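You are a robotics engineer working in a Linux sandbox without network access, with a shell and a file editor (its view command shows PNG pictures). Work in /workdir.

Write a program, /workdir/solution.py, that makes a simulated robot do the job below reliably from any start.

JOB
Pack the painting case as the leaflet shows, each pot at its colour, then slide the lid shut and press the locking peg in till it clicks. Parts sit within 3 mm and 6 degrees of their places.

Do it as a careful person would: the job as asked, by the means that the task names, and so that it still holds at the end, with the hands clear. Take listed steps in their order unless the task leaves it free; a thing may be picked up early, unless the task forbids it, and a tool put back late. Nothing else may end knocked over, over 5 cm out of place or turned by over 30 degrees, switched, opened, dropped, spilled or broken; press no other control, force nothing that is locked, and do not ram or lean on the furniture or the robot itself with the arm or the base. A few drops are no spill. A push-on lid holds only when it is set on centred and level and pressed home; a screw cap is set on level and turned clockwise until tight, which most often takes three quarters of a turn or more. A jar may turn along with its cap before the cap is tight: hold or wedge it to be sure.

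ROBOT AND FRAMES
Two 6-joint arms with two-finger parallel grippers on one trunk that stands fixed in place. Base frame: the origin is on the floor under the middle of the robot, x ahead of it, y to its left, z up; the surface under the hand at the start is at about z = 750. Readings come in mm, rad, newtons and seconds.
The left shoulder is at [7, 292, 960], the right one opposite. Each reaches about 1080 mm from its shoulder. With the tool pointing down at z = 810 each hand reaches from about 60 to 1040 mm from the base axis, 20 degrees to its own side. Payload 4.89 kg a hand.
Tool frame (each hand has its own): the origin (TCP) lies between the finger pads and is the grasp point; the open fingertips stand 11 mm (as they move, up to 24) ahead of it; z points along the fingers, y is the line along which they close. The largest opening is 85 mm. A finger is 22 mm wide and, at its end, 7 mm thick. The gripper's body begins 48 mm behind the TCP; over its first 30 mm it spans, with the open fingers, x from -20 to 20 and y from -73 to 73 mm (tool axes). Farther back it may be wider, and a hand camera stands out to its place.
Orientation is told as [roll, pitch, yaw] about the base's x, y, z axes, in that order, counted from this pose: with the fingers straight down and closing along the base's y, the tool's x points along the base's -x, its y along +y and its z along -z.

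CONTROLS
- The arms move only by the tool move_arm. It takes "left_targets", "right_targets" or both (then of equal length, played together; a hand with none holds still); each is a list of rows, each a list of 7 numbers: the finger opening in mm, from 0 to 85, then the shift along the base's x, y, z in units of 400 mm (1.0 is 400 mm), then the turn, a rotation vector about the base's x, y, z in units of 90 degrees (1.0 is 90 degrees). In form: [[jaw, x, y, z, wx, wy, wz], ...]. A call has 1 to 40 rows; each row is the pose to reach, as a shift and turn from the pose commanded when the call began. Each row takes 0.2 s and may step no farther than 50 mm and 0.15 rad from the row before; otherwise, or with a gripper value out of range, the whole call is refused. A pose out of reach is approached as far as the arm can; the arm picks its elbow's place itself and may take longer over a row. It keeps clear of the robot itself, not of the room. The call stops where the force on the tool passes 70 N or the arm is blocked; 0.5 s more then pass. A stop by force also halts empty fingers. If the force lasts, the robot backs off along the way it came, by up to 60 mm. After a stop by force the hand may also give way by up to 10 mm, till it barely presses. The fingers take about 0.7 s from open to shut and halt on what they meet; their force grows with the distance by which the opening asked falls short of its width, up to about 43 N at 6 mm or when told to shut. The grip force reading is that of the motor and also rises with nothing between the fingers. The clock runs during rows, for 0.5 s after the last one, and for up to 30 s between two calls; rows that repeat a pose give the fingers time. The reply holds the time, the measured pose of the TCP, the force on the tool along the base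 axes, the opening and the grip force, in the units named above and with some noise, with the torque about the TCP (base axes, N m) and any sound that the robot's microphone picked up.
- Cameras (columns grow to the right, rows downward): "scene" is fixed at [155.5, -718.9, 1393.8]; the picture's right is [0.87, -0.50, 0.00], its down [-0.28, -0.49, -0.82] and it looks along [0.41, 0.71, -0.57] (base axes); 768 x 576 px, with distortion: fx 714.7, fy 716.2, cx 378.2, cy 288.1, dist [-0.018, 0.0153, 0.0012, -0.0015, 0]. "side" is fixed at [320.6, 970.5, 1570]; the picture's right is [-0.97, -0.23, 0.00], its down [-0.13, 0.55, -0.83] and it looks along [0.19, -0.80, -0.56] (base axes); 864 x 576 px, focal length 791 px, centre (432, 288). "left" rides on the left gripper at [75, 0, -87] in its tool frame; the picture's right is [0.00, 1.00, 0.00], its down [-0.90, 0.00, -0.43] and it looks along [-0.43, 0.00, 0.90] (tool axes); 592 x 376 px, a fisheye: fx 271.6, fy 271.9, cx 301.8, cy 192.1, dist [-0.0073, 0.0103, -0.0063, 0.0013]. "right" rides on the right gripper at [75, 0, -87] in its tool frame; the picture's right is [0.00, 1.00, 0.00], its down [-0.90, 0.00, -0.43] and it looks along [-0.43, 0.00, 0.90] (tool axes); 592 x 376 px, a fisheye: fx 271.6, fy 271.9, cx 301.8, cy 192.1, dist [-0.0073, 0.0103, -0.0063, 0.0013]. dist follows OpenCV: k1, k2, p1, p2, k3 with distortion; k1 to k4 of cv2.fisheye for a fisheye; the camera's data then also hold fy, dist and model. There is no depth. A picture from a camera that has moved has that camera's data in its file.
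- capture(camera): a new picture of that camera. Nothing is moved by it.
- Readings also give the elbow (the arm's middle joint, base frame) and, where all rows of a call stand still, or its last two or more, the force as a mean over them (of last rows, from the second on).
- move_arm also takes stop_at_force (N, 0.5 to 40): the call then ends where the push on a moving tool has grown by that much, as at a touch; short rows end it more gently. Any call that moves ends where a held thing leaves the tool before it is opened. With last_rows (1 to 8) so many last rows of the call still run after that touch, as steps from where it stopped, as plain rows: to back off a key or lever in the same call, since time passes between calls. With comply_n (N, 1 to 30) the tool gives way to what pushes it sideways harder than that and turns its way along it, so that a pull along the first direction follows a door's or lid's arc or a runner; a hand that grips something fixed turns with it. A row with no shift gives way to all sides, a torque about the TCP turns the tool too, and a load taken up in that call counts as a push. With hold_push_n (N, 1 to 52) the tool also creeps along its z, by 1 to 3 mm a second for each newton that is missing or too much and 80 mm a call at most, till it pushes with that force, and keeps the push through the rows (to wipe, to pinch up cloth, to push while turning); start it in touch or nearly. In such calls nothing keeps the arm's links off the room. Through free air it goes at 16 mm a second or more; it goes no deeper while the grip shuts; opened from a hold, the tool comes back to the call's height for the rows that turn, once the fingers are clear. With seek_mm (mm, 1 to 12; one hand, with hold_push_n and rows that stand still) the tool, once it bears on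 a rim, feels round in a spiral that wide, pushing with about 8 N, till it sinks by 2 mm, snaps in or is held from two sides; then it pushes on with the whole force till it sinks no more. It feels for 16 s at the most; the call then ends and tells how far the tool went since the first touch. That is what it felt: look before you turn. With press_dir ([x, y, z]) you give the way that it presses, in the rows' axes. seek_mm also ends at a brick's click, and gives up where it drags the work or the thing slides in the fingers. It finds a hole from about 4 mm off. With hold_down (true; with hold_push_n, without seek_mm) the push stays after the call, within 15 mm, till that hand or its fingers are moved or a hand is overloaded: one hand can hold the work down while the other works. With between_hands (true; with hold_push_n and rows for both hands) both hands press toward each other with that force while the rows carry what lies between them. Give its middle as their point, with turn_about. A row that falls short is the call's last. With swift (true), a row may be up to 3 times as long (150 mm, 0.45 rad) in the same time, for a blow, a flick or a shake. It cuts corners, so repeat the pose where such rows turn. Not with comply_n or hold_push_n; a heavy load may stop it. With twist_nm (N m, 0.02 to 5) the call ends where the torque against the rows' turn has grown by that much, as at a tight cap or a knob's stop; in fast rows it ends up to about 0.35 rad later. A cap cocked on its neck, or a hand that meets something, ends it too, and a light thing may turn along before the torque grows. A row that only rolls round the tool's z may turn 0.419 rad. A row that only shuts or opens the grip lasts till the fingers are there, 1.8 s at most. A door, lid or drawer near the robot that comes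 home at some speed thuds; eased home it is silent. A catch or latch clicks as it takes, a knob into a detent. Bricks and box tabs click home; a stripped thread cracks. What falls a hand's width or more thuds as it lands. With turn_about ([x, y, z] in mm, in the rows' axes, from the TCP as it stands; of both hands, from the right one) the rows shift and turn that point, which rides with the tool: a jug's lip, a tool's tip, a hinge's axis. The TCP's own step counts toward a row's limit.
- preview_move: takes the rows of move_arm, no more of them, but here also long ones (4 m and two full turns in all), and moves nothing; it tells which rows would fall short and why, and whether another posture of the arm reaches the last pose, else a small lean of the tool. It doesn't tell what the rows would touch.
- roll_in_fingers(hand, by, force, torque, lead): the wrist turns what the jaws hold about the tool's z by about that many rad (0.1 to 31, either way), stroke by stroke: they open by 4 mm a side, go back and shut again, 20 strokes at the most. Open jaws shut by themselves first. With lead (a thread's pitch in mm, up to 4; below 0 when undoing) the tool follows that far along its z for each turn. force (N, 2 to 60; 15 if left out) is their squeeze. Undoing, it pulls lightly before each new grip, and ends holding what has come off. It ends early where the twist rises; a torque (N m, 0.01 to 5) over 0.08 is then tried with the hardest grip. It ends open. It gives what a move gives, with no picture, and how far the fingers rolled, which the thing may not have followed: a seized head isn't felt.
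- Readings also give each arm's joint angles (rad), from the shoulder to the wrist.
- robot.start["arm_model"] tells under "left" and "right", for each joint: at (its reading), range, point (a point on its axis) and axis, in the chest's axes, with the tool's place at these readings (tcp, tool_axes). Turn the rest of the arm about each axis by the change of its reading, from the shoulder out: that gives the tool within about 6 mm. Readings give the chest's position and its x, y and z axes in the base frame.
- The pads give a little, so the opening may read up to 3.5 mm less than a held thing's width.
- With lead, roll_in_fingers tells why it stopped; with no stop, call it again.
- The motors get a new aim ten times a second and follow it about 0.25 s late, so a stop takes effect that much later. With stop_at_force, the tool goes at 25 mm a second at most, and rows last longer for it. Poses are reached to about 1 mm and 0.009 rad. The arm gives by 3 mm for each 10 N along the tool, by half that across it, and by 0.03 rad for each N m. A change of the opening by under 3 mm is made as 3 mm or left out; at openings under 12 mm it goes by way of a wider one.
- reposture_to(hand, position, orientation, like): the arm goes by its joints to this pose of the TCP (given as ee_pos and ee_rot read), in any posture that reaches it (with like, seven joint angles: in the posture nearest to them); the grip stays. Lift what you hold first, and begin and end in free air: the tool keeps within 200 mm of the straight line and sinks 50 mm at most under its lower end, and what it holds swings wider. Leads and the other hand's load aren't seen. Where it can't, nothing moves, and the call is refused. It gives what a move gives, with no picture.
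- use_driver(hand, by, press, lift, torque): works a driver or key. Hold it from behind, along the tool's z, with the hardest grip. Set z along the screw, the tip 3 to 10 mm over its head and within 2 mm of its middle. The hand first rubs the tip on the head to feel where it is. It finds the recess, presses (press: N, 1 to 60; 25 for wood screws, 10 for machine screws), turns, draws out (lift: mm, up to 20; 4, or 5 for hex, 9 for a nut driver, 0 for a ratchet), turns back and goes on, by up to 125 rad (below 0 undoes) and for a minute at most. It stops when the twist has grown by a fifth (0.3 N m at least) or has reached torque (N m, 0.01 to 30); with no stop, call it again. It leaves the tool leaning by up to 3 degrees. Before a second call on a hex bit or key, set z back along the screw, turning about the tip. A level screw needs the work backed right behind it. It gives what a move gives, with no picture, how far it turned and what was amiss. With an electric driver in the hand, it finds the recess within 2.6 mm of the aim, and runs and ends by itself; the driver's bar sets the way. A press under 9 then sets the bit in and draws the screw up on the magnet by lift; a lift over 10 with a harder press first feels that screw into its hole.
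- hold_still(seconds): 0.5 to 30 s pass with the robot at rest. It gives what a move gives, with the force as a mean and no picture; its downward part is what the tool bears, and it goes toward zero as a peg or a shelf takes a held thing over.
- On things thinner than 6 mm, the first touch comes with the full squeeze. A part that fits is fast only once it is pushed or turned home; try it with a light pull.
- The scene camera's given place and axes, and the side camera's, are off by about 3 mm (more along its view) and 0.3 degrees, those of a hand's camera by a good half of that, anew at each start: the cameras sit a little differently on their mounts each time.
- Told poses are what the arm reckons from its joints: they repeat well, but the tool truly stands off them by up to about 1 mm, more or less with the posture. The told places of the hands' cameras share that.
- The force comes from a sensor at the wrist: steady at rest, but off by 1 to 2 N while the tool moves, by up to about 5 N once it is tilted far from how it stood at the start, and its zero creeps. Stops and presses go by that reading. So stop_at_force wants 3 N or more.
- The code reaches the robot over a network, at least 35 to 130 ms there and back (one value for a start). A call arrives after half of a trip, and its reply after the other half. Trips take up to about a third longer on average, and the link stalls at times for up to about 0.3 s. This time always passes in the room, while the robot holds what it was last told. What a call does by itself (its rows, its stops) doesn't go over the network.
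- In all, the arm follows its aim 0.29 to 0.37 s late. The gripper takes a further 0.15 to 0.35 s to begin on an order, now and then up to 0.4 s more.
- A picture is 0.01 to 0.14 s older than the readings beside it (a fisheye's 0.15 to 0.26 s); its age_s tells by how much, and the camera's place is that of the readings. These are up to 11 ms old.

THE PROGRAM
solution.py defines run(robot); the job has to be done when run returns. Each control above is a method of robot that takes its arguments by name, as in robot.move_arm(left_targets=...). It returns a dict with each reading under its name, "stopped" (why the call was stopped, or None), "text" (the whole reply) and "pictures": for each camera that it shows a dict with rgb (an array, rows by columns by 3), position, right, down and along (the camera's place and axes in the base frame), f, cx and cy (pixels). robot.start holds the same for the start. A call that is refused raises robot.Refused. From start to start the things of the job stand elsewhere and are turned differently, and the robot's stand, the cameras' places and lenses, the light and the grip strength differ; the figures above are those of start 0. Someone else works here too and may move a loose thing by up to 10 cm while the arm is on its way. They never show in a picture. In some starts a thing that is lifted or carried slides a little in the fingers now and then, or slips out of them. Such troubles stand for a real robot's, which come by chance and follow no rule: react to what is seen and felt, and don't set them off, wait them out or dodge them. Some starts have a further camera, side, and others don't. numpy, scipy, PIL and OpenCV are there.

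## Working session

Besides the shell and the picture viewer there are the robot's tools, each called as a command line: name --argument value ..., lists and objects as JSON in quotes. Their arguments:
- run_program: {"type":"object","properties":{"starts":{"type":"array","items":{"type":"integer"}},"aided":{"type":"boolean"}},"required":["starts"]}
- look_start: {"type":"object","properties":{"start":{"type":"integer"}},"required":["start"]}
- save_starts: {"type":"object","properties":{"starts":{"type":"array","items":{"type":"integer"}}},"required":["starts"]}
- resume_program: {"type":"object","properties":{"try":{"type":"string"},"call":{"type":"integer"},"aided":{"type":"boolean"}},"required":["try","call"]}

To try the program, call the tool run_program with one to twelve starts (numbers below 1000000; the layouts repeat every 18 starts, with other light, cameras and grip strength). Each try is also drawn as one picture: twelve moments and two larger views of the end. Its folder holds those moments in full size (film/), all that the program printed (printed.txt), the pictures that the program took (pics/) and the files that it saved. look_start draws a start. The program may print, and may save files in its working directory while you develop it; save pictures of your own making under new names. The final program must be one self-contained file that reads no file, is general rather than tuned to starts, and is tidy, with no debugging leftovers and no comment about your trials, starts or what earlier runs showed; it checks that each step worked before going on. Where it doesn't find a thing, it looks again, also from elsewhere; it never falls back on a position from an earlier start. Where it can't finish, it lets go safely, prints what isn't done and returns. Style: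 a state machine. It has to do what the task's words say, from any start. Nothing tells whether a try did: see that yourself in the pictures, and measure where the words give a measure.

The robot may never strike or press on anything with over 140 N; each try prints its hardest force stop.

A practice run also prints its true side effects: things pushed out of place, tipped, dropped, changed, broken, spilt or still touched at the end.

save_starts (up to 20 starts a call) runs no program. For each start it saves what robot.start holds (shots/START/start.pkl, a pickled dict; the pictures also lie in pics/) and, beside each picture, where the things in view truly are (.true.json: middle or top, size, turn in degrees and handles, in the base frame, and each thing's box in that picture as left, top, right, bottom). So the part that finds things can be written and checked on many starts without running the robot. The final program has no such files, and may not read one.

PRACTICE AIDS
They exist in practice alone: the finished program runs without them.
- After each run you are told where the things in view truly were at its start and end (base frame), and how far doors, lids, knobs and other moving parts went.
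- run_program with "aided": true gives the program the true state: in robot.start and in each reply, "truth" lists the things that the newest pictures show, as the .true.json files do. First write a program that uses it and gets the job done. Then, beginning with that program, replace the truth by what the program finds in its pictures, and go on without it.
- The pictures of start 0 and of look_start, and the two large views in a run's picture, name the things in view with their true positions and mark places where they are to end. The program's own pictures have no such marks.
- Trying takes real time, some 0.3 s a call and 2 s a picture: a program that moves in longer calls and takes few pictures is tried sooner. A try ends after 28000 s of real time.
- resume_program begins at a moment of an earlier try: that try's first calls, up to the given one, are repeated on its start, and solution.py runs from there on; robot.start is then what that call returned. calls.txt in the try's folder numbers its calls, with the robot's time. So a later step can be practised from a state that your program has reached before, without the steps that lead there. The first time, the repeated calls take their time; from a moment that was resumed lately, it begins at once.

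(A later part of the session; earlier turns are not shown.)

```bash
cd /workdir && cat src/a_geometry.py src/b_kit.py src/c_view.py src/e_case.py
```

```text
"""Packs the painting case, slides its lid shut and presses the locking peg in.

Lengths are in mm, angles in degrees, forces in N; poses are 4 x 4 matrices in the base frame.
"""
import functools
import itertools
from dataclasses import dataclass

import cv2
import numpy as np
from scipy.spatial import ConvexHull, KDTree
from scipy.spatial.transform import Rotation

# ---------------------------------------------------------------------------------------------
# Geometry
# ---------------------------------------------------------------------------------------------

X, Y, Z = np.eye(3)


def turn(axis, degrees):
    return Rotation.from_rotvec(np.radians(degrees) * np.asarray(axis, float)).as_matrix()


def pose(position=(0, 0, 0), rotation=np.eye(3)):
    result = np.eye(4)
    result[:3, :3], result[:3, 3] = rotation, position
    return result


def inverse(frame):
    return pose(-frame[:3, :3].T @ frame[:3, 3], frame[:3, :3].T)


def carry(frame, points):
    return np.asarray(points, float) @ frame[:3, :3].T + frame[:3, 3]


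def shifted(frame, shift):
    return pose(frame[:3, 3] + shift, frame[:3, :3])


def nudged(frame, step):
    """The frame shifted by step[:3] and turned about its own origin by step[3:]."""
    return pose(frame[:3, 3] + step[:3], turn(step[3:], 1) @ frame[:3, :3])


def difference(frame, origin):
    """The step that nudges origin onto frame."""
    rotation = Rotation.from_matrix(frame[:3, :3] @ origin[:3, :3].T)
    return np.r_[frame[:3, 3] - origin[:3, 3], np.degrees(rotation.as_rotvec())]


def norm(vectors):
    return np.linalg.norm(vectors, axis=-1)


def unit(vectors):
    return vectors / np.maximum(norm(vectors), 1e-9)[..., None]


def angle_between(a, b):
    return np.degrees(np.arctan2(norm(np.cross(a, b)), np.dot(a, b)))


def shortest_turn(start, goal):
    axis = np.cross(start, goal)
    if norm(axis) < 1e-6:
        axis = np.cross(start, X if abs(start[0]) < 0.9 else Y)
    return turn(unit(axis), angle_between(start, goal))


def heading(vector):
    return np.degrees(np.arctan2(vector[1], vector[0]))


def circle(radius, z, count=28, centre=(0, 0)):
    angles = np.linspace(0, 2 * np.pi, count, endpoint=False)
    return np.c_[centre[0] + radius * np.cos(angles), centre[1] + radius * np.sin(angles),
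                 np.full(count, z)]


def box(xs, ys, zs):
    return np.array(list(itertools.product(xs, ys, zs)), float)


def prism(corners, zs):
    return np.array([(x, y, z) for x, y in corners for z in zs], float)


def lathe(*rings):
    """A convex body of revolution from (radius, z) pairs."""
    return np.vstack([circle(radius, z) for radius, z in rings])


def mirrored(*pieces, axis=0):
    flip = np.where(np.arange(3) == axis, -1, 1)
    return [*pieces, *(piece * flip for piece in pieces)]


def along_line(start, end, spacing):
    count = max(1, round(norm(np.subtract(end, start)) / spacing))
    return start + np.outer((np.arange(count) + 0.5) / count, np.subtract(end, start))


class Solid:
    """A union of convex pieces, each given by its corner points."""

    def __init__(self, pieces, spacing=2.0):
        self.pieces = pieces
        self.corners = np.vstack(pieces)
        self.bounds = self.corners.min(0), self.corners.max(0)
        planes, samples = [], []
        for piece in pieces:
            hull = ConvexHull(piece)
            planes.append(np.unique(hull.equations.round(5), axis=0))
            for face, neighbours in enumerate(hull.neighbors):
                for corner, other in enumerate(neighbours):
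                    first, second = hull.equations[[face, other], :3]
                    if other > face and first @ second < 0.9999:
                        start, end = piece[np.delete(hull.simplices[face], corner)]
                        samples += [(point, unit(end - start), first, second)
                                    for point in along_line(start, end, spacing)]
        most = max(map(len, planes))
        self.planes = np.array([np.resize(piece, (most, 4)) for piece in planes], np.float32)
        self.edges, self.tangents, self.first, self.second = np.swapaxes(samples, 0, 1)

    def gap(self, frame, points, reach):
        """Rough least distance of points from the surface, up to reach; below zero inside."""
        local = carry(inverse(frame), points).astype(np.float32)
        local = local[(np.abs(local - np.clip(local, *self.bounds)) < reach).all(1)]
        heights = (local @ self.planes[..., :3].reshape(-1, 3).T).reshape(-1, *self.planes.shape[:2])
        return (heights + self.planes[..., 3]).max(2).min(initial=reach)

    def blocks(self, frame, eye, points):
        """Which of the sight lines from eye to points pass through the solid."""
        start = carry(inverse(frame), eye).astype(np.float32)
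        lines = carry(inverse(frame), points).astype(np.float32) - start
        height = self.planes[..., :3] @ start + self.planes[..., 3]
        rate = (lines @ self.planes[..., :3].reshape(-1, 3).T).reshape(-1, *height.shape) + 1e-9
        crossing = -height / rate
        entry = np.where(rate < 0, crossing, 0).max(2)
        leave = np.where(rate > 0, crossing, 1).min(2)
        return (np.maximum(entry, 0) < np.minimum(leave, 1)).any(1)

    def outline(self, frame, eye):
        """Points of the outline as seen from eye and the outward directions, in own axes."""
        own_eye = carry(inverse(frame), eye)
        sight = self.edges - own_eye
        rim = (sight * self.first).sum(1) * (sight * self.second).sum(1) < 0
        points, sight = self.edges[rim], sight[rim]
        outward = unit(np.cross(self.tangents[rim], sight))
        outward *= np.sign((outward * (self.first + self.second)[rim]).sum(1))[:, None]
        free = ~self.blocks(np.eye(4), own_eye, points + 0.5 * outward + sight + 0.5 * outward)
        return points[free], outward[free]


# ---------------------------------------------------------------------------------------------
# The kit. Case axes: x across, y from the low front wall to the pots, z up from the underside.
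# ---------------------------------------------------------------------------------------------

CASE_HEIGHT = 48
FRONT_WALL_HEIGHT = 39
TABLE_HEIGHT, BOARD_THICKNESS = 750, 9
PEG_HOLE = np.array([0, -117, FRONT_WALL_HEIGHT])
WELLS = [(-24, 96), (24, 96), (-24, 62), (24, 62)]
RING_HEIGHT, RING_RADIUS = 13.2, 16.35
RIB_SLOTS = (-68, -2)
POT_COLOURS = ('red', 'green', 'blue', 'yellow')

WALLS = Solid([
    box((-66, 66), (-124, -110), (0, FRONT_WALL_HEIGHT)),
    box((-66, 66), (118, 124), (0, CASE_HEIGHT)),
    *mirrored(box((60, 66), (-124, 124), (0, FRONT_WALL_HEIGHT)),
              box((63, 66), (-124, 124), (0, 44)),
              prism([(66, -92), (63, -92), (60, -82), (60, 124), (66, 124)], (44, CASE_HEIGHT)),
              *(box((54, 60), (slot + side * 3.3, slot + side * 7.3), (0, 30))
                for slot in RIB_SLOTS for side in (-1, 1)))], spacing=6)
CASE_FLOOR = 5
FITTINGS = Solid([*WALLS.pieces, box((-60, 60), (42, 118), (0, 13))], spacing=6)
CASE = Solid([*FITTINGS.pieces, box((-66, 66), (-124, 124), (0, CASE_FLOOR))], spacing=6)
RING = Solid([lathe((RING_RADIUS + 1, RING_HEIGHT - 20.5), (RING_RADIUS + 1, RING_HEIGHT - 20))], 9)


@dataclass
class Kind:
    """A kind of part. Own axes: z up, or along a round part; the origin in its middle."""
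    name: str
    body: Solid                 # what has the part's colour
    rests: list                 # (rotation, height of the origin) for each way it may rest
    round: bool = False
    long_axis: np.ndarray = None
    plain: Solid = None         # pieces of another colour that stick out of the body
    marks: Solid = None         # pieces of another colour that are seen against the body

    def __post_init__(self):
        self.whole = Solid([piece for solid in (self.body, self.plain, self.marks) if solid
                            for piece in solid.pieces], spacing=4)
        self.length = np.ptp(self.whole.corners, axis=0).max()


LYING, UPSIDE_DOWN = turn(Y, 90), turn(X, 180)
RIB = Kind('rib', Solid([
    box((-59.5, 59.5), (-3, 3), (-13, -4)),
    box((-23.3, 23.3), (-3, 3), (-13, 3.5)),
    *mirrored(box((46.7, 59.5), (-3, 3), (-13, 13)), box((5.2, 23.3), (-3, 3), (-13, 13)))], 1.5),
    [(np.eye(3), 13), (turn(X, 90), 3)], long_axis=X)
POT = Kind('pot', Solid([lathe((12, -15.5), (13, -14.5), (13, 7.5)),
                         lathe((14, 7.5), (14, 14.7), (13.2, 15.5))]),
           [(np.eye(3), 15.5), (UPSIDE_DOWN, 15.5), (LYING, 13.5)], round=True,
           plain=Solid([lathe((13.2, 15.5), (13.2, 15.6))]))
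CANDLE = Kind('candle', Solid([
    lathe((11, 66), (11, -30), (10.6, -34), (9.1, -40), (5.6, -48), (1.2, -55)),
    lathe((1.2, -55), (1.2, -64.5))]), [(LYING, 15)], round=True, long_axis=Z)
BRUSH = Kind('brush', Solid([lathe((3.6, 69), (4.5, 68), (4.5, -35))]), [(LYING, 11)], round=True,
             long_axis=Z, plain=Solid([lathe((4.15, -35), (2.6, -53)),
                                       lathe((2.6, -53), (2.9, -57), (0.2, -69))]))
BRUSH_REVERSED = pose((0, 0, 34), UPSIDE_DOWN)     # leaves its handle where it is
LID = Kind('lid', Solid([prism([(62.5, -121), (62.5, 113), (58.5, 121), (-58.5, 121),
                                (-62.5, 113), (-62.5, -121)], (-2, 2))], spacing=4),
           [(turn(Z, -90), 8)], long_axis=Y,
           marks=Solid([box((-7, 7), (-72.5, -12.5), (2, 18)),
                        lathe((3.75, 2), (3.75, 2.1)) + (0, -114, 0)]))
PEG = Kind('peg', Solid([lathe((7, 0), (7.5, 0.5), (7.5, 14.2), (5.7, 16)),
                         lathe((2, -16), (3, -14), (3, 0))]),
           [(np.eye(3), 16), (UPSIDE_DOWN, 16), (LYING, 7.5)], round=True,
           plain=Solid([lathe((5.7, 16), (5.7, 16.1))]))

# Ranges of hue, saturation and brightness (the board's is 1), once the board is made grey.
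TINTS = {'red': ((-14, 14), (0.48, 2), (0.25, 9)),
         'green': ((85, 170), (0.28, 2), (0.2, 9)),
         'blue': ((195, 245), (0.25, 2), (0.2, 9)),
         'yellow': ((36, 66), (0.5, 2), (0.4, 9)),
         'brass': ((6, 66), (0.57, 2), (0.25, 9)),
         'glint': ((45, 190), (-1, 2), (1.4, 9)),
         'purple': ((255, 295), (0.22, 2), (0.2, 9)),
         'pink': ((-62, -2), (0.11, 0.5), (0.5, 9)),
         'brown': ((8, 28.5), (0.24, 2), (0.15, 1.45)),
         'grey': ((-999, 999), (-1, 0.17), (0.45, 1.3)),
         'white': ((-999, 999), (-1, 0.17), (1.38, 9))}


def finger_reach(opening):
    """How far the fingertips stand ahead of the TCP."""
    return np.sqrt(57.5 ** 2 - (opening / 2 - 5.7) ** 2) - 33


@functools.lru_cache(maxsize=64)
def hand_solid(opening):
    """The gripper in tool axes."""
    tip, side = finger_reach(opening), opening / 2
    pad = box((-11, 11), (side, side + 7.5), (tip - 38, tip))
    back = np.vstack([box((-8, 8), (side, side + 9), [tip - 4]),
                      box((-8, 8), (side, side + 15), (tip - 20, tip - 45))])
    links = np.vstack([box((-16, 16), (side + 1, side + 14), [tip - 38]),
                       box((-18, 18), (side, side + 31), [tip - 47]),
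                       box((-19, 19), (min(side, 14), 66), [-76])])
    body = [box((-20, 20), (-40, 40), (-80, -62)), lathe((39, -85), (42, -180))]
    return Solid([*mirrored(pad, back, links, axis=1), *body], spacing=5)


# ---------------------------------------------------------------------------------------------
# Pictures
# ---------------------------------------------------------------------------------------------

STEEP = 46                  # the largest angle from the vertical at which parts are looked for


class Mount:
    """What is learnt about an arm: how far its readings are off, its camera's error and cast."""

    def __init__(self):
        self.offset = np.zeros(3)
        self.error = np.zeros(6)
        self.cast = np.ones(3)


class View:
    """One picture of a hand's fisheye camera."""

    def __init__(self, picture, mount, tool, opening):
        self.mount, self.tool, self.hand = mount, tool, hand_solid(opening)
        self.rgb = np.asarray(picture['rgb'], np.float32)
        axes = np.array([picture['right'], picture['down'], picture['along']]).T
        self.told = pose(picture['position'] + mount.offset, Rotation.from_matrix(axes).as_matrix())
        self.focus = np.array([picture['f'], picture['fy']])
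        self.centre = np.array([picture['cx'], picture['cy']])
        self.distortion = np.r_[picture['dist'][::-1], 1]
        self.size = np.array(self.rgb.shape[1::-1])
        self.tints = {}
        balanced = cv2.GaussianBlur(self.rgb, (0, 0), 0.8) / mount.cast.astype(np.float32)
        hue, saturation, value = cv2.split(cv2.cvtColor(balanced, cv2.COLOR_RGB2HSV))
        grey = ((saturation < 0.1) & (value > 70) & (value < 200))[:int(self.centre[1])]
        level = np.median(value[:len(grey)][grey]) if grey.sum() > 2000 else 125
        self.colour = (hue, saturation, value / min(level, 170))

    @property
    def frame(self):
        return self.told @ nudged(np.eye(4), self.mount.error)

    @property
    def eye(self):
        return self.frame[:3, 3]

    def project(self, points):
        local = carry(inverse(self.frame), points)
        radius = np.maximum(norm(local[..., :2]), 1e-9)
        angle = np.arctan2(radius, local[..., 2])
        scale = angle * np.polyval(self.distortion, angle ** 2) / radius
        return local[..., :2] * scale[..., None] * self.focus + self.centre

    def rays(self, pixels):
        offset = (np.asarray(pixels, float) - self.centre) / self.focus
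        angle = bent = norm(offset)
        for _ in range(5):
            angle = bent / np.polyval(self.distortion, angle ** 2)
        local = np.concatenate([unit(offset) * np.sin(angle)[..., None],
                                np.cos(angle)[..., None]], -1)
        return local @ self.frame[:3, :3].T

    def on_plane(self, pixels, height):
        rays = self.rays(pixels)
        return self.eye + rays * ((height - self.eye[2]) / np.minimum(rays[..., 2:], -0.05))

    def covers(self, pixels, margin=5):
        """Which pixels lie in the picture and within the lens's circle."""
        inside = ((pixels >= margin) & (pixels < self.size - margin)).all(-1)
        return inside & (norm(pixels - self.centre) < self.focus[0] - margin)

    def sees(self, points, screens=(), margin=5):
        """Which points are in the picture and hidden neither by the hand nor by screens."""
        seen = self.covers(self.project(points), margin)
        for solid, frame in [(self.hand, self.tool), *screens]:
            seen[seen] = ~solid.blocks(frame, self.eye, points[seen])
        return seen

    def faces(self, point, limit=STEEP):
        """Whether a point is seen steeply enough to tell what lies there."""
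        return angle_between(self.eye - point, Z) < limit

    def mask(self, solid, frame, margin=2):
        """The pixels that a solid covers."""
        mask = np.zeros(self.rgb.shape[:2], np.uint8)
        for piece in solid.pieces:
            corners = carry(frame, piece)
            between = (corners[:8, None] + corners[None, -8:]).reshape(-1, 3) / 2
            hull = cv2.convexHull(np.rint(self.project(np.vstack([corners, between])))
                                  .astype(np.int32))
            cv2.fillConvexPoly(mask, hull, 1)
        return cv2.dilate(mask, np.ones((2 * margin + 1,) * 2)) > 0

    def tint(self, name):
        """How well each pixel matches a colour, from 0 to 1."""
        if name not in self.tints:
            hue, saturation, brightness = self.colour
            middle = np.mean(TINTS[name][0])
            channels = ((hue - middle + 180) % 360 - 180 + middle, saturation, brightness)
            share = 1
            for values, (low, high), soft in zip(channels, TINTS[name], (5, 0.1, 0.25)):
                share = share * np.clip(np.minimum(values - low, high - values) / soft + 0.5, 0, 1)
            if name == 'brass':
                rimmed = cv2.blur((share > 0.5).astype(np.float32), (25, 25)) > 0.03
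                share = np.maximum(share, rimmed * np.maximum(*map(self.tint, ('glint', 'white'))))
                share = cv2.morphologyEx(share, cv2.MORPH_CLOSE, np.ones((4, 4)))
            self.tints[name] = share.astype(np.float32)
        return self.tints[name]

    def normals(self, points, tangents, outward):
        """Pixel positions of edge points, and the edge's outward normals in the picture."""
        pixels = self.project(points)
        along = unit(self.project(points + 0.1 * tangents) - pixels)
        normals = along[:, ::-1] * (1, -1)
        side = ((self.project(points + 0.1 * outward) - pixels) * normals).sum(1)
        return pixels, normals * np.sign(side)[:, None]


def sample(image, pixels):
    pixels = np.asarray(pixels, np.float32)
    grid = pixels.reshape(len(pixels), -1, 2)
    values = cv2.remap(image, grid, None, cv2.INTER_LINEAR, borderMode=cv2.BORDER_REPLICATE)
    return values.reshape(pixels.shape[:-1] + image.shape[2:])


def profiles(image, pixels, normals, reach):
    """The image along the normals, at half-pixel steps out to reach on both sides."""
    steps = np.arange(-2 * reach, 2 * reach + 1) / 2
    return sample(image, pixels[:, None] + steps[:, None] * normals[:, None])


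def falls(lines, width):
    """How much each profile falls at every step, smoothed over about width pixels."""
    steps = np.arange(-4 * width, 4 * width + 1)
    kernel = -steps * np.exp(-0.5 * (steps / (1.4 * width)) ** 2)
    kernel = (2 * kernel / np.abs(kernel).sum()).astype(np.float32)
    return cv2.filter2D(lines.astype(np.float32), -1, kernel[None],
                        borderType=cv2.BORDER_REPLICATE)


def strongest(response, reach):
    """Offset in pixels and height of each row's peak within reach of its middle."""
    middle, span = response.shape[1] // 2, int(2 * reach)
    steps = np.arange(-span, span + 1)
    index = (response[:, middle + steps] * (1 - 0.4 * (steps / span) ** 2)).argmax(1)
    rows, column = np.arange(len(response)), middle + steps[index]
    for _ in range(2):
        column = np.clip(column + np.sign(response[rows, column + 1] - response[rows, column - 1])
                         .astype(int) * (np.maximum(response[rows, column + 1],
                                                    response[rows, column - 1])
                                         > response[rows, column]), 1, 2 * middle - 1)
    before, peak, after = (response[rows, column + step] for step in (-1, 0, 1))
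    fraction = np.clip(0.5 * (before - after) / np.minimum(before - 2 * peak + after, -1e-6), -1, 1)
    return (column + fraction - middle) / 2, peak


def solve(residuals, start, spread, scale):
    """One robust Gauss-Newton descent of residuals(x) -> (errors, weights), x drawn to zero."""
    x = np.array(start, float)
    errors, weights = residuals(x)
    slopes = np.column_stack([(residuals(x + 0.02 * step)[0] - errors) / 0.02
                              for step in np.eye(len(x))])
    step = np.zeros(len(x))
    for tolerance in (4 * scale, 2 * scale, scale, scale, scale):
        trust = weights / (1 + ((errors + slopes @ step) / tolerance) ** 2) ** 2
        stiffness = slopes.T @ (trust[:, None] * slopes) + np.diag(1 / np.square(spread))
        step = -np.linalg.solve(stiffness, slopes.T @ (trust * errors) + x / np.square(spread))
    return x + step


def blobs(shares):
    """The pixels of each patch of colour, largest first."""
    mask = cv2.morphologyEx((shares > 0.5).astype(np.uint8), cv2.MORPH_OPEN, np.ones((2, 2)))
    mask = cv2.morphologyEx(mask, cv2.MORPH_CLOSE, np.ones((5, 5)))
    _, labels, stats, _ = cv2.connectedComponentsWithStats(mask)
    for index in 1 + np.argsort(-stats[1:, cv2.CC_STAT_AREA]):
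        if stats[index, cv2.CC_STAT_AREA] >= 30:
            yield np.argwhere(labels == index)[:, ::-1]


# ---------------------------------------------------------------------------------------------
# Finding the case
# ---------------------------------------------------------------------------------------------


def case_edges():
    """Rims, peg hole and rings: points, tangents, outward directions, kinds of contrast."""
    top, wall = CASE_HEIGHT, FRONT_WALL_HEIGHT
    lines = [((-63, -124, wall), (63, -124, wall), -Y, 'outer'),
             ((-58, -110, wall), (58, -110, wall), Y, 'inner'),
             ((-64, 124, top), (64, 124, top), Y, 'outer'),
             ((-58, 118, top), (58, 118, top), -Y, 'inner'),
             ((-58, 42, 13), (58, 42, 13), -Y, 'inner')]
    for side in (-1, 1):
        lines += [((66 * side, -90, top), (66 * side, 122, top), side * X, 'outer'),
                  ((66 * side, -123, 44), (66 * side, -98, 44), side * X, 'outer')]
    rows = [(point, unit(np.subtract(end, start)), outward, kind)
            for start, end, outward, kind in lines for point in along_line(start, end, 3)]
    for spoke in circle(1, 0, 32):
        tangent = np.cross(Z, spoke)
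        rows.append((PEG_HOLE + 3.35 * spoke, tangent, -spoke, 'hole'))
        rows += [((*well, RING_HEIGHT) + RING_RADIUS * spoke, tangent, -spoke, 'ring')
                 for well in WELLS]
    return [np.array(column) for column in zip(*rows)]


CASE_EDGES = case_edges()


def case_contrast(view, case, screens, reach):
    """The case's visible edge points, and how the picture darkens across each of them."""
    points, tangents, outward, kinds = CASE_EDGES
    placed, rotation = carry(case, points), case[:3, :3]
    tangents, outward = tangents @ rotation.T, outward @ rotation.T
    seen = (kinds != 'inner') | ((outward * unit(view.eye - placed)).sum(1) > 0.1)
    for side in (-1.5, 1.5):
        seen[seen] = view.sees((placed + side * outward + Z)[seen], [(CASE, case), *screens])
    if not seen.any():
        return points[:0], np.zeros((0, 2)), np.zeros((0, 2)), np.zeros((0, 4 * reach + 1))
    pixels, normals = view.normals(placed[seen], tangents[seen], outward[seen])
    colours = profiles(view.rgb / view.mount.cast.astype(np.float32), pixels, normals, reach) + 8
    lines = np.where((kinds[seen] == 'ring')[:, None], colours.min(2), colours[..., 1])
    return points[seen], pixels, normals, falls(lines, 1) / cv2.dilate(lines, np.ones((1, 11)))


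def search_case(view, case, screens, span):
    """The best of a grid of shifts and turns of the case, as a step for nudged."""
    points, pixels, normals, response = case_contrast(view, case, screens, 4 * span)
    if not len(points):
        return np.zeros(6)
    free = np.eye(6)[[0, 1, 2, 5]]
    slopes = np.array([((view.project(carry(nudged(case, step), points)) - pixels)
                        * normals).sum(1) for step in free])
    shifts = np.linspace(-span, span, 4 * span + 1)
    grid = np.array(list(itertools.product(shifts, shifts, [0], shifts[::4] * 0.3)))
    columns = np.clip(np.rint(2 * grid @ slopes).astype(int) + 8 * span, 0, 16 * span)
    scores = np.clip(response, -0.15, 0.25)[np.arange(len(points)), columns].sum(1)
    return grid[scores.argmax()] @ free


def case_matches(view, case, screens, reach):
    points, pixels, normals, response = case_contrast(view, case, screens, reach + 4)
    offsets, heights = strongest(response, reach)
    return points, pixels + offsets[:, None] * normals, normals, np.clip(heights / 0.2, 0, 1)


def match_errors(view, frame, matches):
    points, found, normals, weights = matches
    return ((view.project(carry(frame, points)) - found) * normals).sum(1), weights


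def support(errors, weights):
    """The share of the expected edge that is there."""
    return np.mean((np.abs(errors) < 1.3) & (weights > 0.3)) if len(errors) > 20 else 0.0


def fit_case(view, guess, screens=(), span=6):
    """The case's pose near a guess, at the guess's height, and its support."""
    spread = (20, 20, 0.3, 0.01, 0.01, 5)
    step = search_case(view, guess, screens, span)
    for reach in (3, 2, 2):
        matches = case_matches(view, nudged(guess, step), screens, reach)
        step = solve(lambda x: match_errors(view, nudged(guess, x), matches), step, spread, 0.7)
    case = nudged(guess, step)
    return case, support(*match_errors(view, case, matches))


def calibrate(views, guess, screens=()):
    """Fits the case and the camera's mounting error to views from several sides."""
    mount = views[0].mount
    spread = (20, 20, 6, 0.01, 0.01, 5, 6, 6, 6, 0.7, 0.7, 0.7)

    def errors(x, matches):
        mount.error = x[6:]
        return np.hstack([match_errors(view, nudged(guess, x[:6]), own)
                          for view, own in zip(views, matches)])

    x = np.r_[np.zeros(6), mount.error]
    cases = [fit_case(view, guess, screens, 8)[0] for view in views]
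    for reach in (3, 3, 2, 2):
        matches = [case_matches(view, case, screens, reach) for view, case in zip(views, cases)]
        for _ in range(2):
            x = solve(lambda x: errors(x, matches), x, spread, reach - 1.3)
        mount.error, cases = x[6:], [nudged(guess, x[:6])] * len(views)
    return cases[0], support(*errors(x, matches))


def spot_case(view):
    """Looks for the four coloured wells. Gives the case's pose, or None."""
    base = TABLE_HEIGHT + BOARD_THICKNESS
    spots = []
    for colour in POT_COLOURS:
        for pixels in itertools.islice(blobs(view.tint(colour)), 5):
            points = view.on_plane(pixels, base + RING_HEIGHT - 4)[:, :2]
            if 15 < np.ptp(points, axis=0).max() < 45:
                spots.append(points.mean(0))
    best, wells = (None, 0.6), np.c_[WELLS, np.zeros(4)]
    for first, second in itertools.permutations(spots, 2):
        if abs(norm(second - first) - norm(wells[1] - wells[0])) < 6:
            rotation = turn(Z, heading(second - first))
            case = pose((*first, base) - rotation @ wells[0], rotation)
            gaps = norm(carry(case, wells)[:, None, :2] - np.array(spots)).min(1)
            if (gaps < 8).all():
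                best = max(best, fit_case(view, case, span=8), key=lambda result: result[1])
    return best[0]


def board_cast(view, case):
    """The colour of the grey board around the case."""
    grid = box(np.arange(-150, 111, 5), np.arange(-250, 251, 5), [0])
    points = carry(case, grid)
    colours = sample(view.rgb, view.project(points[view.sees(points, [(CASE, case)])]))
    grey = colours[(np.ptp(colours, axis=1) < 0.2 * colours.max(1)) & (colours.max(1) > 70)
                   & (colours.max(1) < 210)]
    return np.median(grey / grey.mean(1, keepdims=True), axis=0) if len(grey) > 50 else np.ones(3)


def well_colours(view, case):
    """The colour of each well, in the order of WELLS."""
    floors = [view.project(carry(case, circle(5, RING_HEIGHT - 6, 12, well))) for well in WELLS]
    return max(itertools.permutations(POT_COLOURS), key=lambda colours: sum(
        sample(view.tint(colour), floor).mean() for colour, floor in zip(colours, floors)))
```

```bash
cd /workdir && cat src/f_parts.py src/g_arm.py src/h_grips.py
```

```text
# ---------------------------------------------------------------------------------------------
# Finding the parts
# ---------------------------------------------------------------------------------------------

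EDGE_BLUR = 0.3             # by how many pixels blur may swell or shrink a part


def part_outline(kind, frame, eye):
    """Outline points and outward directions in own axes, and on which side the colour lies."""
    own_eye, rows = carry(inverse(frame), eye), []
    for solid, side in ((kind.body, 1), (kind.plain, 0), (kind.marks, -1)):
        if solid:
            points, outward = solid.outline(frame, eye)
            probes = points + 0.5 * outward + 0.7 * unit(own_eye - points)
            shown = ~kind.whole.blocks(np.eye(4), own_eye, probes)
            rows.append((points[shown], outward[shown], np.full(shown.sum(), side)))
    return [np.concatenate(column) for column in zip(*rows)]


def outline_matches(view, kind, tint, frame, screens, reach, fine):
    """Where the picture shows the outline: by the part's colour, or finely by any contrast."""
    points, outward, sides = part_outline(kind, frame, view.eye)
    placed, outward = carry(frame, points), outward @ frame[:3, :3].T
    sight = unit(placed - view.eye)
    seen = view.sees(placed + 1.2 * outward - 2 * sight, screens)
    seen[seen] = view.sees((placed - outward - 2 * sight)[seen], screens)
    if not seen.any():
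        return points[:0], np.zeros((0, 2)), np.zeros((0, 2)), np.zeros(0)
    points, placed, outward, sides = points[seen], placed[seen], outward[seen], sides[seen]
    pixels, normals = view.normals(placed, np.cross(outward, sight[seen]), outward)
    if fine:
        colours = profiles(view.rgb, pixels, normals, reach + 3)
        middle = colours.shape[1] // 2
        contrast = colours[:, middle - 6:middle - 1].mean(1) - colours[:, middle + 2:middle + 7].mean(1)
        offsets, heights = strongest(falls((colours * unit(contrast)[:, None]).sum(2), 1), reach)
        weights = np.clip(heights / 25 - 0.15, 0, 1)
    else:
        shares = profiles(view.tint(tint), pixels, normals, reach + 5) * sides[:, None]
        offsets, heights = strongest(falls(shares, 2), reach)
        weights = np.clip(heights / 0.5, 0, 1)
    return points, pixels + offsets[:, None] * normals, normals, weights


def colour_fill(view, kind, tint, frame, screens):
    """How much of the part's colour the picture shows just inside the outline."""
    points, outward, sides = part_outline(kind, frame, view.eye)
    probes = carry(frame, (points - 2 * outward)[sides > 0])
    probes = probes[view.sees(probes + 3 * unit(view.eye - probes), screens)]
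    return sample(view.tint(tint), view.project(probes)).mean() if len(probes) > 5 else 0.0


def fit_part(views, kind, tint, guess, spread, screens=(), reaches=(8, 4), axes=np.eye(3)):
    """The part's pose near a guess and how well it fits, from 0 to 1.

    spread tells how far the pose may stray along and about the given axes.
    """
    def placed(x):
        return nudged(guess, np.r_[axes @ x[:3], axes @ x[3:6]])

    def errors(x):
        misses, weights = np.hstack([match_errors(view, placed(x), own)
                                     for view, own in zip(views, matches)])
        return misses + x[6], weights

    x = np.zeros(7)
    for reach, fine in [(reach, False) for reach in reaches] + [(2, True)] * 2:
        matches = [outline_matches(view, kind, tint, placed(x), screens, reach, fine)
                   for view in views]
        x = solve(errors, x, np.r_[1.5 * np.array(spread), EDGE_BLUR], 0.7 if fine else reach / 3)
    misses, weights = errors(x)
    if len(misses) < 12:
        return placed(x), 0.0
    edge = np.mean(np.minimum(2 * weights, 1) / (1 + (misses / 0.9) ** 2))
    fill = min(colour_fill(view, kind, tint, placed(x), screens)
               for view, own in zip(views, matches) if len(own[0]) >= 6)
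    return placed(x), edge * min(1.0, fill / 0.45)


def reversal(views, frame):
    """How much more the pictures show of the brush's tip at its other end, from -1 to 1."""
    def shown(view, option):
        matches = outline_matches(view, BRUSH, 'purple', option, (), 2, True)
        misses, weights = match_errors(view, option, matches)
        return weights[(np.abs(misses) < 1.2) & (matches[0][:, 2] < -37)].sum() / 42

    return np.mean([shown(view, frame @ BRUSH_REVERSED) - shown(view, frame) for view in views])


def likeness(view, kind, tint, frame):
    """How well a part's colour fills its shape in the picture and ends around it, from 0 to 1."""
    shown = ~view.mask(view.hand, view.tool)

    def colour(area):
        return view.tint(tint)[area & shown].sum() / max(1, (area & shown).sum())

    inside = ~cv2.dilate((~view.mask(kind.body, frame, 0)).astype(np.uint8), None).astype(bool)
    if kind.marks:
        inside &= ~view.mask(kind.marks, frame)
    around = [view.mask(kind.whole, frame, 4)]
    if kind.long_axis is not None:
        around += [view.mask(kind.body, frame @ pose(shift * kind.long_axis), 0)
                   for shift in (-20, 20)]
    outside = ~view.mask(kind.whole, frame, 2)
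    return min(1, colour(inside) / 0.75) * (1 - max(colour(area & outside) for area in around))


def guesses(view, kind, shares, pixels, floor):
    """Resting poses that could explain a patch of colour, each with its merit."""
    for rotation, height in kind.rests:
        spots = view.on_plane(pixels[::1 + len(pixels) // 1500], floor + height)
        centre = spots.mean(0)
        along = np.r_[np.linalg.eigh(np.cov(spots[:, :2].T))[1][:, 1], 0]
        if kind.long_axis is not None:
            yaws, span = heading(along) + np.array([0, 180]), 48
        else:
            yaws, span = np.arange(0, 360, 30 if abs(rotation[2, 2]) < 0.5 else 360), 12
        shifts = np.array([a * along + b * np.cross(Z, along) for a, b in
                           itertools.product(np.arange(-span, span + 1, 2), np.arange(-12, 13, 2))])
        for yaw in yaws:
            frame = pose(centre, turn(Z, yaw) @ rotation)
            points, outward, sides = part_outline(kind, frame, view.eye)
            outward = 2.5 * outward * sides[:, None]
            picked = np.flatnonzero(sides)[::1 + len(sides) // 60]
            inner, outer = (sample(shares, view.project(
                carry(frame, (points + side * outward)[picked]) + shifts[:, None])).mean(1)
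                for side in (-1, 1))
            best = np.argmax(inner - outer)
            yield (inner - outer)[best], shifted(frame, shifts[best])


def best_fit(views, kind, tint, starts, screens):
    """The best of the fits from several starts. Two views also tell height and tilt."""
    spread = (20, 20, 6, 2, 2, 15) if len(views) == 1 else (20, 20, 20, 10, 10, 15)

    def merit(result):
        frame, quality = result
        rise = 0 if kind.long_axis is Z else frame[2, 2]
        doubt = 1 if len(views) == 1 else 0.25
        return quality + doubt * (0.06 * (rise > 0.9) - 0.14 * (rise < -0.9))

    frame, quality = max((fit_part(views, kind, tint, start, spread, screens) for start in starts),
                         key=merit, default=(None, 0.0))
    if kind is BRUSH and quality and reversal(views, frame) > 0:
        frame = frame @ BRUSH_REVERSED
    return frame, quality


# ---------------------------------------------------------------------------------------------
# The arms
# ---------------------------------------------------------------------------------------------

DOWN = np.diag([-1.0, 1.0, -1.0])
WIDE_OPEN = 85
AIM_STEP = np.array([0.65] * 3 + [0.35] * 3)    # the arm stands this far off its aim at most
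SHOULDER = np.array([7, 292, 960])


class Setback(Exception):
    """A step didn't work, and the part has to be looked for again."""


def upright_tool(position, yaw):
    return pose(position, turn(Z, yaw) @ DOWN)


def lean_and_yaw(tool):
    """A tool's orientation as a rotation vector that leans it after a turn about the vertical."""
    lean = shortest_turn(-Z, tool[:3, 2])
    return np.r_[np.degrees(Rotation.from_matrix(lean).as_rotvec()), heading(-lean.T @ tool[:3, 0])]


def path(start, goal, pace, twist):
    """Even steps from one tool pose to another, which never wind the wrist past its stop."""
    first, last = lean_and_yaw(start), lean_and_yaw(goal)
    shift = goal[:3, 3] - start[:3, 3]
    count = max(1, int(np.ceil(max(norm(shift) / pace, norm(last - first) / twist))))
    for share in np.arange(1, count + 1) / count:
        angles = first + share * (last - first)
        yield pose(start[:3, 3] + share * shift, turn(angles[:3], 1) @ turn(Z, angles[3]) @ DOWN)


class Arm:
    """One arm with its gripper and camera. All arms share the newest readings."""

    def __init__(self, robot, side, readings):
        self.robot, self.side, self.readings = robot, side, readings
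        self.sign = 1 if side == 'left' else -1
        self.mount = Mount()
        self.opening = WIDE_OPEN
        self.gripped_width = None
        self.aim = self.tool

    def read(self, name):
        return np.array(self.readings[f'{self.side}_{name}'], float)

    @property
    def tool(self):
        rotation = Rotation.from_euler('xyz', self.read('ee_rot')).as_matrix()
        return pose(self.read('ee_pos') + self.mount.offset, rotation @ DOWN)

    @property
    def width(self):
        return float(np.clip(self.read('width'), 0, WIDE_OPEN))

    def can_turn_to(self, tool):
        """Whether the wrist keeps clear of its stop in a tool pose."""
        yaw = lean_and_yaw(tool)[3]
        bearing = heading(tool[:3, 3] - SHOULDER * (1, self.sign, 1))
        return abs(yaw) < 160 and abs(yaw - bearing) < 150

    def move(self, *goals, opening=None, pace=45, twist=8, rest=0, **options):
        """Goes through the goals at pace mm and twist degrees a row. Tells if it was stopped."""
        if opening is not None:
            self.opening = opening
        stops = [self.aim, *(goals or [self.aim])]
        steps = [step for leg in itertools.pairwise(stops) for step in path(*leg, pace, twist)]
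        steps += steps[-1:] * rest
        while steps:
            offsets = [difference(step, self.aim) for step in steps[:40]]
            offsets = list(itertools.takewhile(lambda offset: norm(offset[3:]) < 160, offsets))
            rows = [[float(self.opening), *(offset[:3] / 400).tolist(), *(offset[3:] / 90).tolist()]
                    for offset in offsets]
            self.readings.update(self.robot.move_arm(**{f'{self.side}_targets': rows}, **options))
            if goals:
                self.follow(steps[len(rows) - 1])
            self.check_grip()
            if self.readings['stopped']:
                return True
            steps = steps[len(rows):]
        return False

    def follow(self, goal):
        """Keeps track of the arm's aim, which is reset where it stops or falls short."""
        miss = difference(self.tool, goal)
        if not self.readings['stopped'] and norm(self.read('force')) > 4:
            self.aim = goal
        elif self.readings['stopped'] or norm(miss[:3]) > 5:
            self.aim = self.tool
        else:
            self.aim = nudged(goal, miss - np.clip(miss, -AIM_STEP, AIM_STEP))

    def check_grip(self):
        if self.gripped_width is not None and self.width < self.gripped_width - 3.5:
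            self.gripped_width = None
            raise Setback('it slipped out of the fingers')

    def reach(self, *goals, **options):
        """A move through free air that has to arrive."""
        stopped = self.move(*goals, **options)
        miss = difference(goals[-1], self.tool)
        if stopped or norm(miss[:3]) > 8 or norm(miss[3:]) > 4:
            raise Setback('the hand could not get there')

    def view(self, picture):
        return View(picture, self.mount, self.tool, self.width)

    def look(self):
        return self.view(self.robot.capture(camera=self.side)['pictures'][self.side])


# ---------------------------------------------------------------------------------------------
# Where the parts belong and how they are gripped
# ---------------------------------------------------------------------------------------------


@dataclass
class Handling:
    width: float            # between the fingers
    tip: tuple              # the fingertips in the part's axes (a rod's: above and along it)
    spare: float = 14       # by how much the fingers open wider on their way down
    inspect: tuple = (0, 12)    # from its place to where it is seen against a plain ground
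    depth: float = 0        # from the first possible touch down to the seat
    push: float = 4         # with which it is set in
    caught: float = 0       # it is in its place's hold once it is this near to the seat
    search: tuple = ()      # shifts in the case's axes to try when it lands beside its place


LID_RUN = 240               # from where the lid's nose is held over the front wall till it is shut
LID_LIFTS = (0.8, 2, -0.4, 0.8)     # above the grooves' floors, from one attempt to the next
AROUND = ((0, 0.9), (0, -0.9), (0.8, 0.5), (-0.8, 0.5), (0.8, -0.5), (-0.8, -0.5))
HANDLING = {
    'rib': Handling(6, (0, 0, -5), spare=16, inspect=(22, 24), push=6, caught=12),
    'pot': Handling(28, (0, 0, 5.6), inspect=(0, -102), depth=8, push=9, caught=4, search=AROUND),
    'candle': Handling(22, (0, -5, 8), depth=17, caught=9, search=((1, 0), (-1, 0))),
    'brush': Handling(9, (0, -6, 8), depth=10, caught=6.5, search=((1, 0), (-1, 0))),
    'lid': Handling(14, (0, -27, 4), spare=18, inspect=(0, -LID_RUN)),
    'peg': Handling(15, (0, 0, 3.5), inspect=(0, -70), depth=16, push=7, caught=9.5,
                    search=(*AROUND, (0, 1.8), (0, 2.7)))}

# A rib barely fits between the rails, so one corner goes first and leans on its rail: the shift
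# towards that rail, the height above the seat and the tilt.
RIB_ENTRY = [(-0.8, 51, 4), (-0.8, 41.5, 4), (2.1, 41.5, 4), (1.9, 35, 2), (1.7, 28, 1), (1, 22, 0)]

# Grips on a part that has fallen over: the fingertips along its axis and beside it, the hand's
# lean from that side towards the part's top, the width, and what is to be done with the part.
RESCUES = {('rib', 'lying'): (0, 3.5, 30, 46.6, 'stand'),
           ('pot', 'lying'): (9, -3, 30, 28, 'stand'),
           ('pot', 'overturned'): (0, 3, -60, 26, 'lay'),
           ('peg', 'lying'): (2, 0.5, 30, 15, 'pack'),
           ('peg', 'overturned'): (9, 3.5, -60, 15, 'lay')}
AMPLE_ROOM = 5              # around the fingers
NARROW_SPARE = 6
MOVE_COST = 3.5             # the room that it is worth not to have to move a part first


@dataclass(eq=False)
class Part:
    name: str
    kind: Kind
    tint: str
    place: np.ndarray       # in the case's axes
    yaws: tuple             # of the hand that may set it in, in the case's axes
    packed: bool = False
    setbacks: int = 0

    @property
    def handling(self):
        return HANDLING[self.kind.name]


def leaflet_steps(colours):
    """The parts in the leaflet's order, given the colours of the wells."""
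    lengthwise = turn(X, -90)
    return [
        *(Part('rib', RIB, 'brown', pose((0, slot, 18)), (0,)) for slot in RIB_SLOTS),
        *(Part(f'{colour} pot', POT, colour, pose((*well, 20.5)), (90,))
          for colour, well in zip(colours, WELLS)),
        *(Part('candle', CANDLE, 'white', pose((x, -38.8, 25), lengthwise), (90, -90))
          for x in (35, -35)),
        Part('brush', BRUSH, 'purple', pose((0, -36.4, 26), lengthwise), (90, -90)),
        Part('lid', LID, 'pink', pose((0, -3, 41)), (90, -90)),
        Part('peg', PEG, 'brass', pose((0, -117, 43)), (-90,))]


def equivalent(kind, frame, other):
    """Of the poses in which the part looks as it does in frame, the one nearest to other."""
    if kind.round:
        return pose(frame[:3, 3], shortest_turn(other[:3, 2], frame[:3, 2]) @ other[:3, :3])
    if kind is RIB and frame[:3, 0] @ other[:3, 0] < 0:
        return frame @ pose(rotation=turn(Z, 180))
    return frame


def squared(kind, held):
    """A part's pose in the tool's axes once the closing fingers have centred and squared it."""
    rotation = held[:3, :3]
    if kind.round:
        correction = shortest_turn(rotation[:, 2], rotation[:, 2] * (1, 0, 1))
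    else:
        across = rotation[:, np.abs(rotation[1]).argmax()]
        correction = shortest_turn(across, np.sign(across[1]) * Y)
    return pose(held[:3, 3] * (1, 0, 1), correction @ rotation)


def deviation(kind, frame, goal):
    """How far a part is from a goal, in mm and in degrees."""
    step = difference(equivalent(kind, frame, goal), goal)
    return norm(step[:3]), norm(step[3:])


@dataclass
class Grip:
    tool: np.ndarray
    width: float
    opening: float          # of the fingers on their way down
    purpose: str            # pack, or set down on the board: move, stand or lay
    top: np.ndarray         # what is to point up when the part is set down, in the tool's axes
    cost: float = 0

    @property
    def approach(self):
        return self.tool @ pose((0, 0, -45))

    @property
    def play(self):
        return min((self.opening - self.width) / 2, AMPLE_ROOM)

    def resembles(self, other):
        return (norm(self.tool[:3, 3] - other.tool[:3, 3]) < 6
                and abs(self.tool[:3, 1] @ other.tool[:3, 1]) > 0.98)

    def holds(self, width):
        """Whether fingers that have closed to this width hold the part."""
        if self.purpose == 'move':
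            return max(3, self.width - 13) < width < self.width + 2
        return abs(width - self.width + 0.4) < 1.6


def grips_at(part, tip, up, closing, width, purpose, top, cost=0):
    """The grips with the fingertips at a point: the hand either way round, wide or narrow."""
    for across in (unit(np.cross(up, closing)), -unit(np.cross(up, closing))):
        rotation = np.array([across, np.cross(across, up), -up]).T
        tool = pose(tip + finger_reach(width) * up, rotation)
        for spare in (part.handling.spare, NARROW_SPARE):
            yield Grip(tool, width, width + spare, purpose, top @ rotation, cost)


def direct_grips(part, frame):
    """Grips on a part that lies or stands as it will in the case."""
    kind, width, tip = part.kind, part.handling.width, part.handling.tip
    centre, axis = frame[:3, 3], frame[:3, 2]
    if kind.long_axis is Z:
        up = unit(Z - axis[2] * axis)
        holds = [(centre + tip[1] * up + (tip[2] + slide) * axis, np.cross(up, axis))
                 for slide in (0, -7, 7)]
    elif kind.round:
        up, holds = axis, [(carry(frame, tip), closing) for closing in circle(1, 0, 36)[:18]]
    else:
        up, holds = axis, [(carry(frame, tip), np.cross(axis, frame[:3, :3] @ kind.long_axis))]
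    for spot, closing in holds:
        yield from grips_at(part, spot, up, closing, width, 'pack', up)


def rescue_grips(part, frame):
    """Grips on a part that has fallen over. The camera is low now and high after the turn."""
    axis = frame[:3, 2]
    if axis[2] < -0.8:
        posture, sides = 'overturned', unit(np.cross(circle(1, 0, 18), axis))
    elif part.kind.round:
        posture, sides = 'lying', [unit(Z - axis[2] * axis)]
    else:
        posture, sides = 'lying', [frame[:3, 1] * np.sign(frame[2, 1])]
    if (part.kind.name, posture) not in RESCUES:
        return
    along, beside, lean, width, purpose = RESCUES[part.kind.name, posture]
    for side in sides:
        up = np.cos(np.radians(lean)) * side + np.sin(np.radians(lean)) * axis
        tip = frame[:3, 3] + along * axis + beside * side
        top = side if purpose == 'lay' else axis
        for grip in grips_at(part, tip, up, np.cross(axis, side), width, purpose, top):
            if grip.top[0] > -0.1:
                yield grip


def proper_grips(part, frame):
    fallen = part.kind.long_axis is not Z and frame[2, 2] < 0.8
    grips = (rescue_grips if fallen else direct_grips)(part, frame)
    return [grip for grip in grips if angle_between(grip.tool[:3, 2], -Z) < 42]


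def makeshift_grips(part, frame):
    """Grips across any stretch of a part, which serve to get it out of a tight place."""
    kind, centre = part.kind, frame[:3, 3]
    points = carry(frame, kind.whole.edges) - centre
    axis = frame[:3, :3] @ (Z if kind.round else kind.long_axis)
    widest = np.ptp(kind.whole.corners, axis=0).tolist()
    widest = sorted(widest)[1] + 11
    for yaw, (roll, pitch), slide in itertools.product(
            heading(axis) + np.arange(0, 180, 15), ((0, 0), (18, 0), (-18, 0), (0, 22), (0, -22)),
            np.linspace(-0.33, 0.33, 7)):
        axes = turn(Z, yaw) @ turn(X, roll) @ turn(Y, pitch)
        local = points @ axes
        stretch = local[np.abs(local[:, 0] - slide * kind.length) < 11]
        if len(stretch) < 10 or np.ptp(stretch[:, 1]) > widest:
            continue
        _, middle, height = (stretch.min(0) + stretch.max(0)) / 2
        width = np.ptp(stretch[:, 1])
        for depth in (4.5, 1.5):
            tip = centre + axes @ (slide * kind.length, middle, height - depth)
            cost = (MOVE_COST + 2 * abs(slide) + abs(roll + pitch) / 40 - depth / 4
                    + (width + 11 - widest).clip(0) / 8 + 1.2)
            yield from grips_at(part, tip, axes[:, 2], axes[:, 1], width, 'move', axes[:, 2], cost)


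@functools.lru_cache(maxsize=64)
def hand_points(opening):
    """Points on the fingers and on the level of their tips between them, in tool axes."""
    points, tip = hand_solid(opening).edges, finger_reach(opening)
    between = box((-11, 0, 11), np.arange(-opening / 2, opening / 2, 4), [tip])
    return np.vstack([points[points[:, 2] > tip - 75], between])


def clearance(grip, obstacles):
    """The least gap between the open fingers and the part or the obstacles."""
    points = carry(grip.tool, hand_points(round(grip.opening)))
    return min(grip.play, *(solid.gap(frame, points, AMPLE_ROOM) for solid, frame in obstacles))
```

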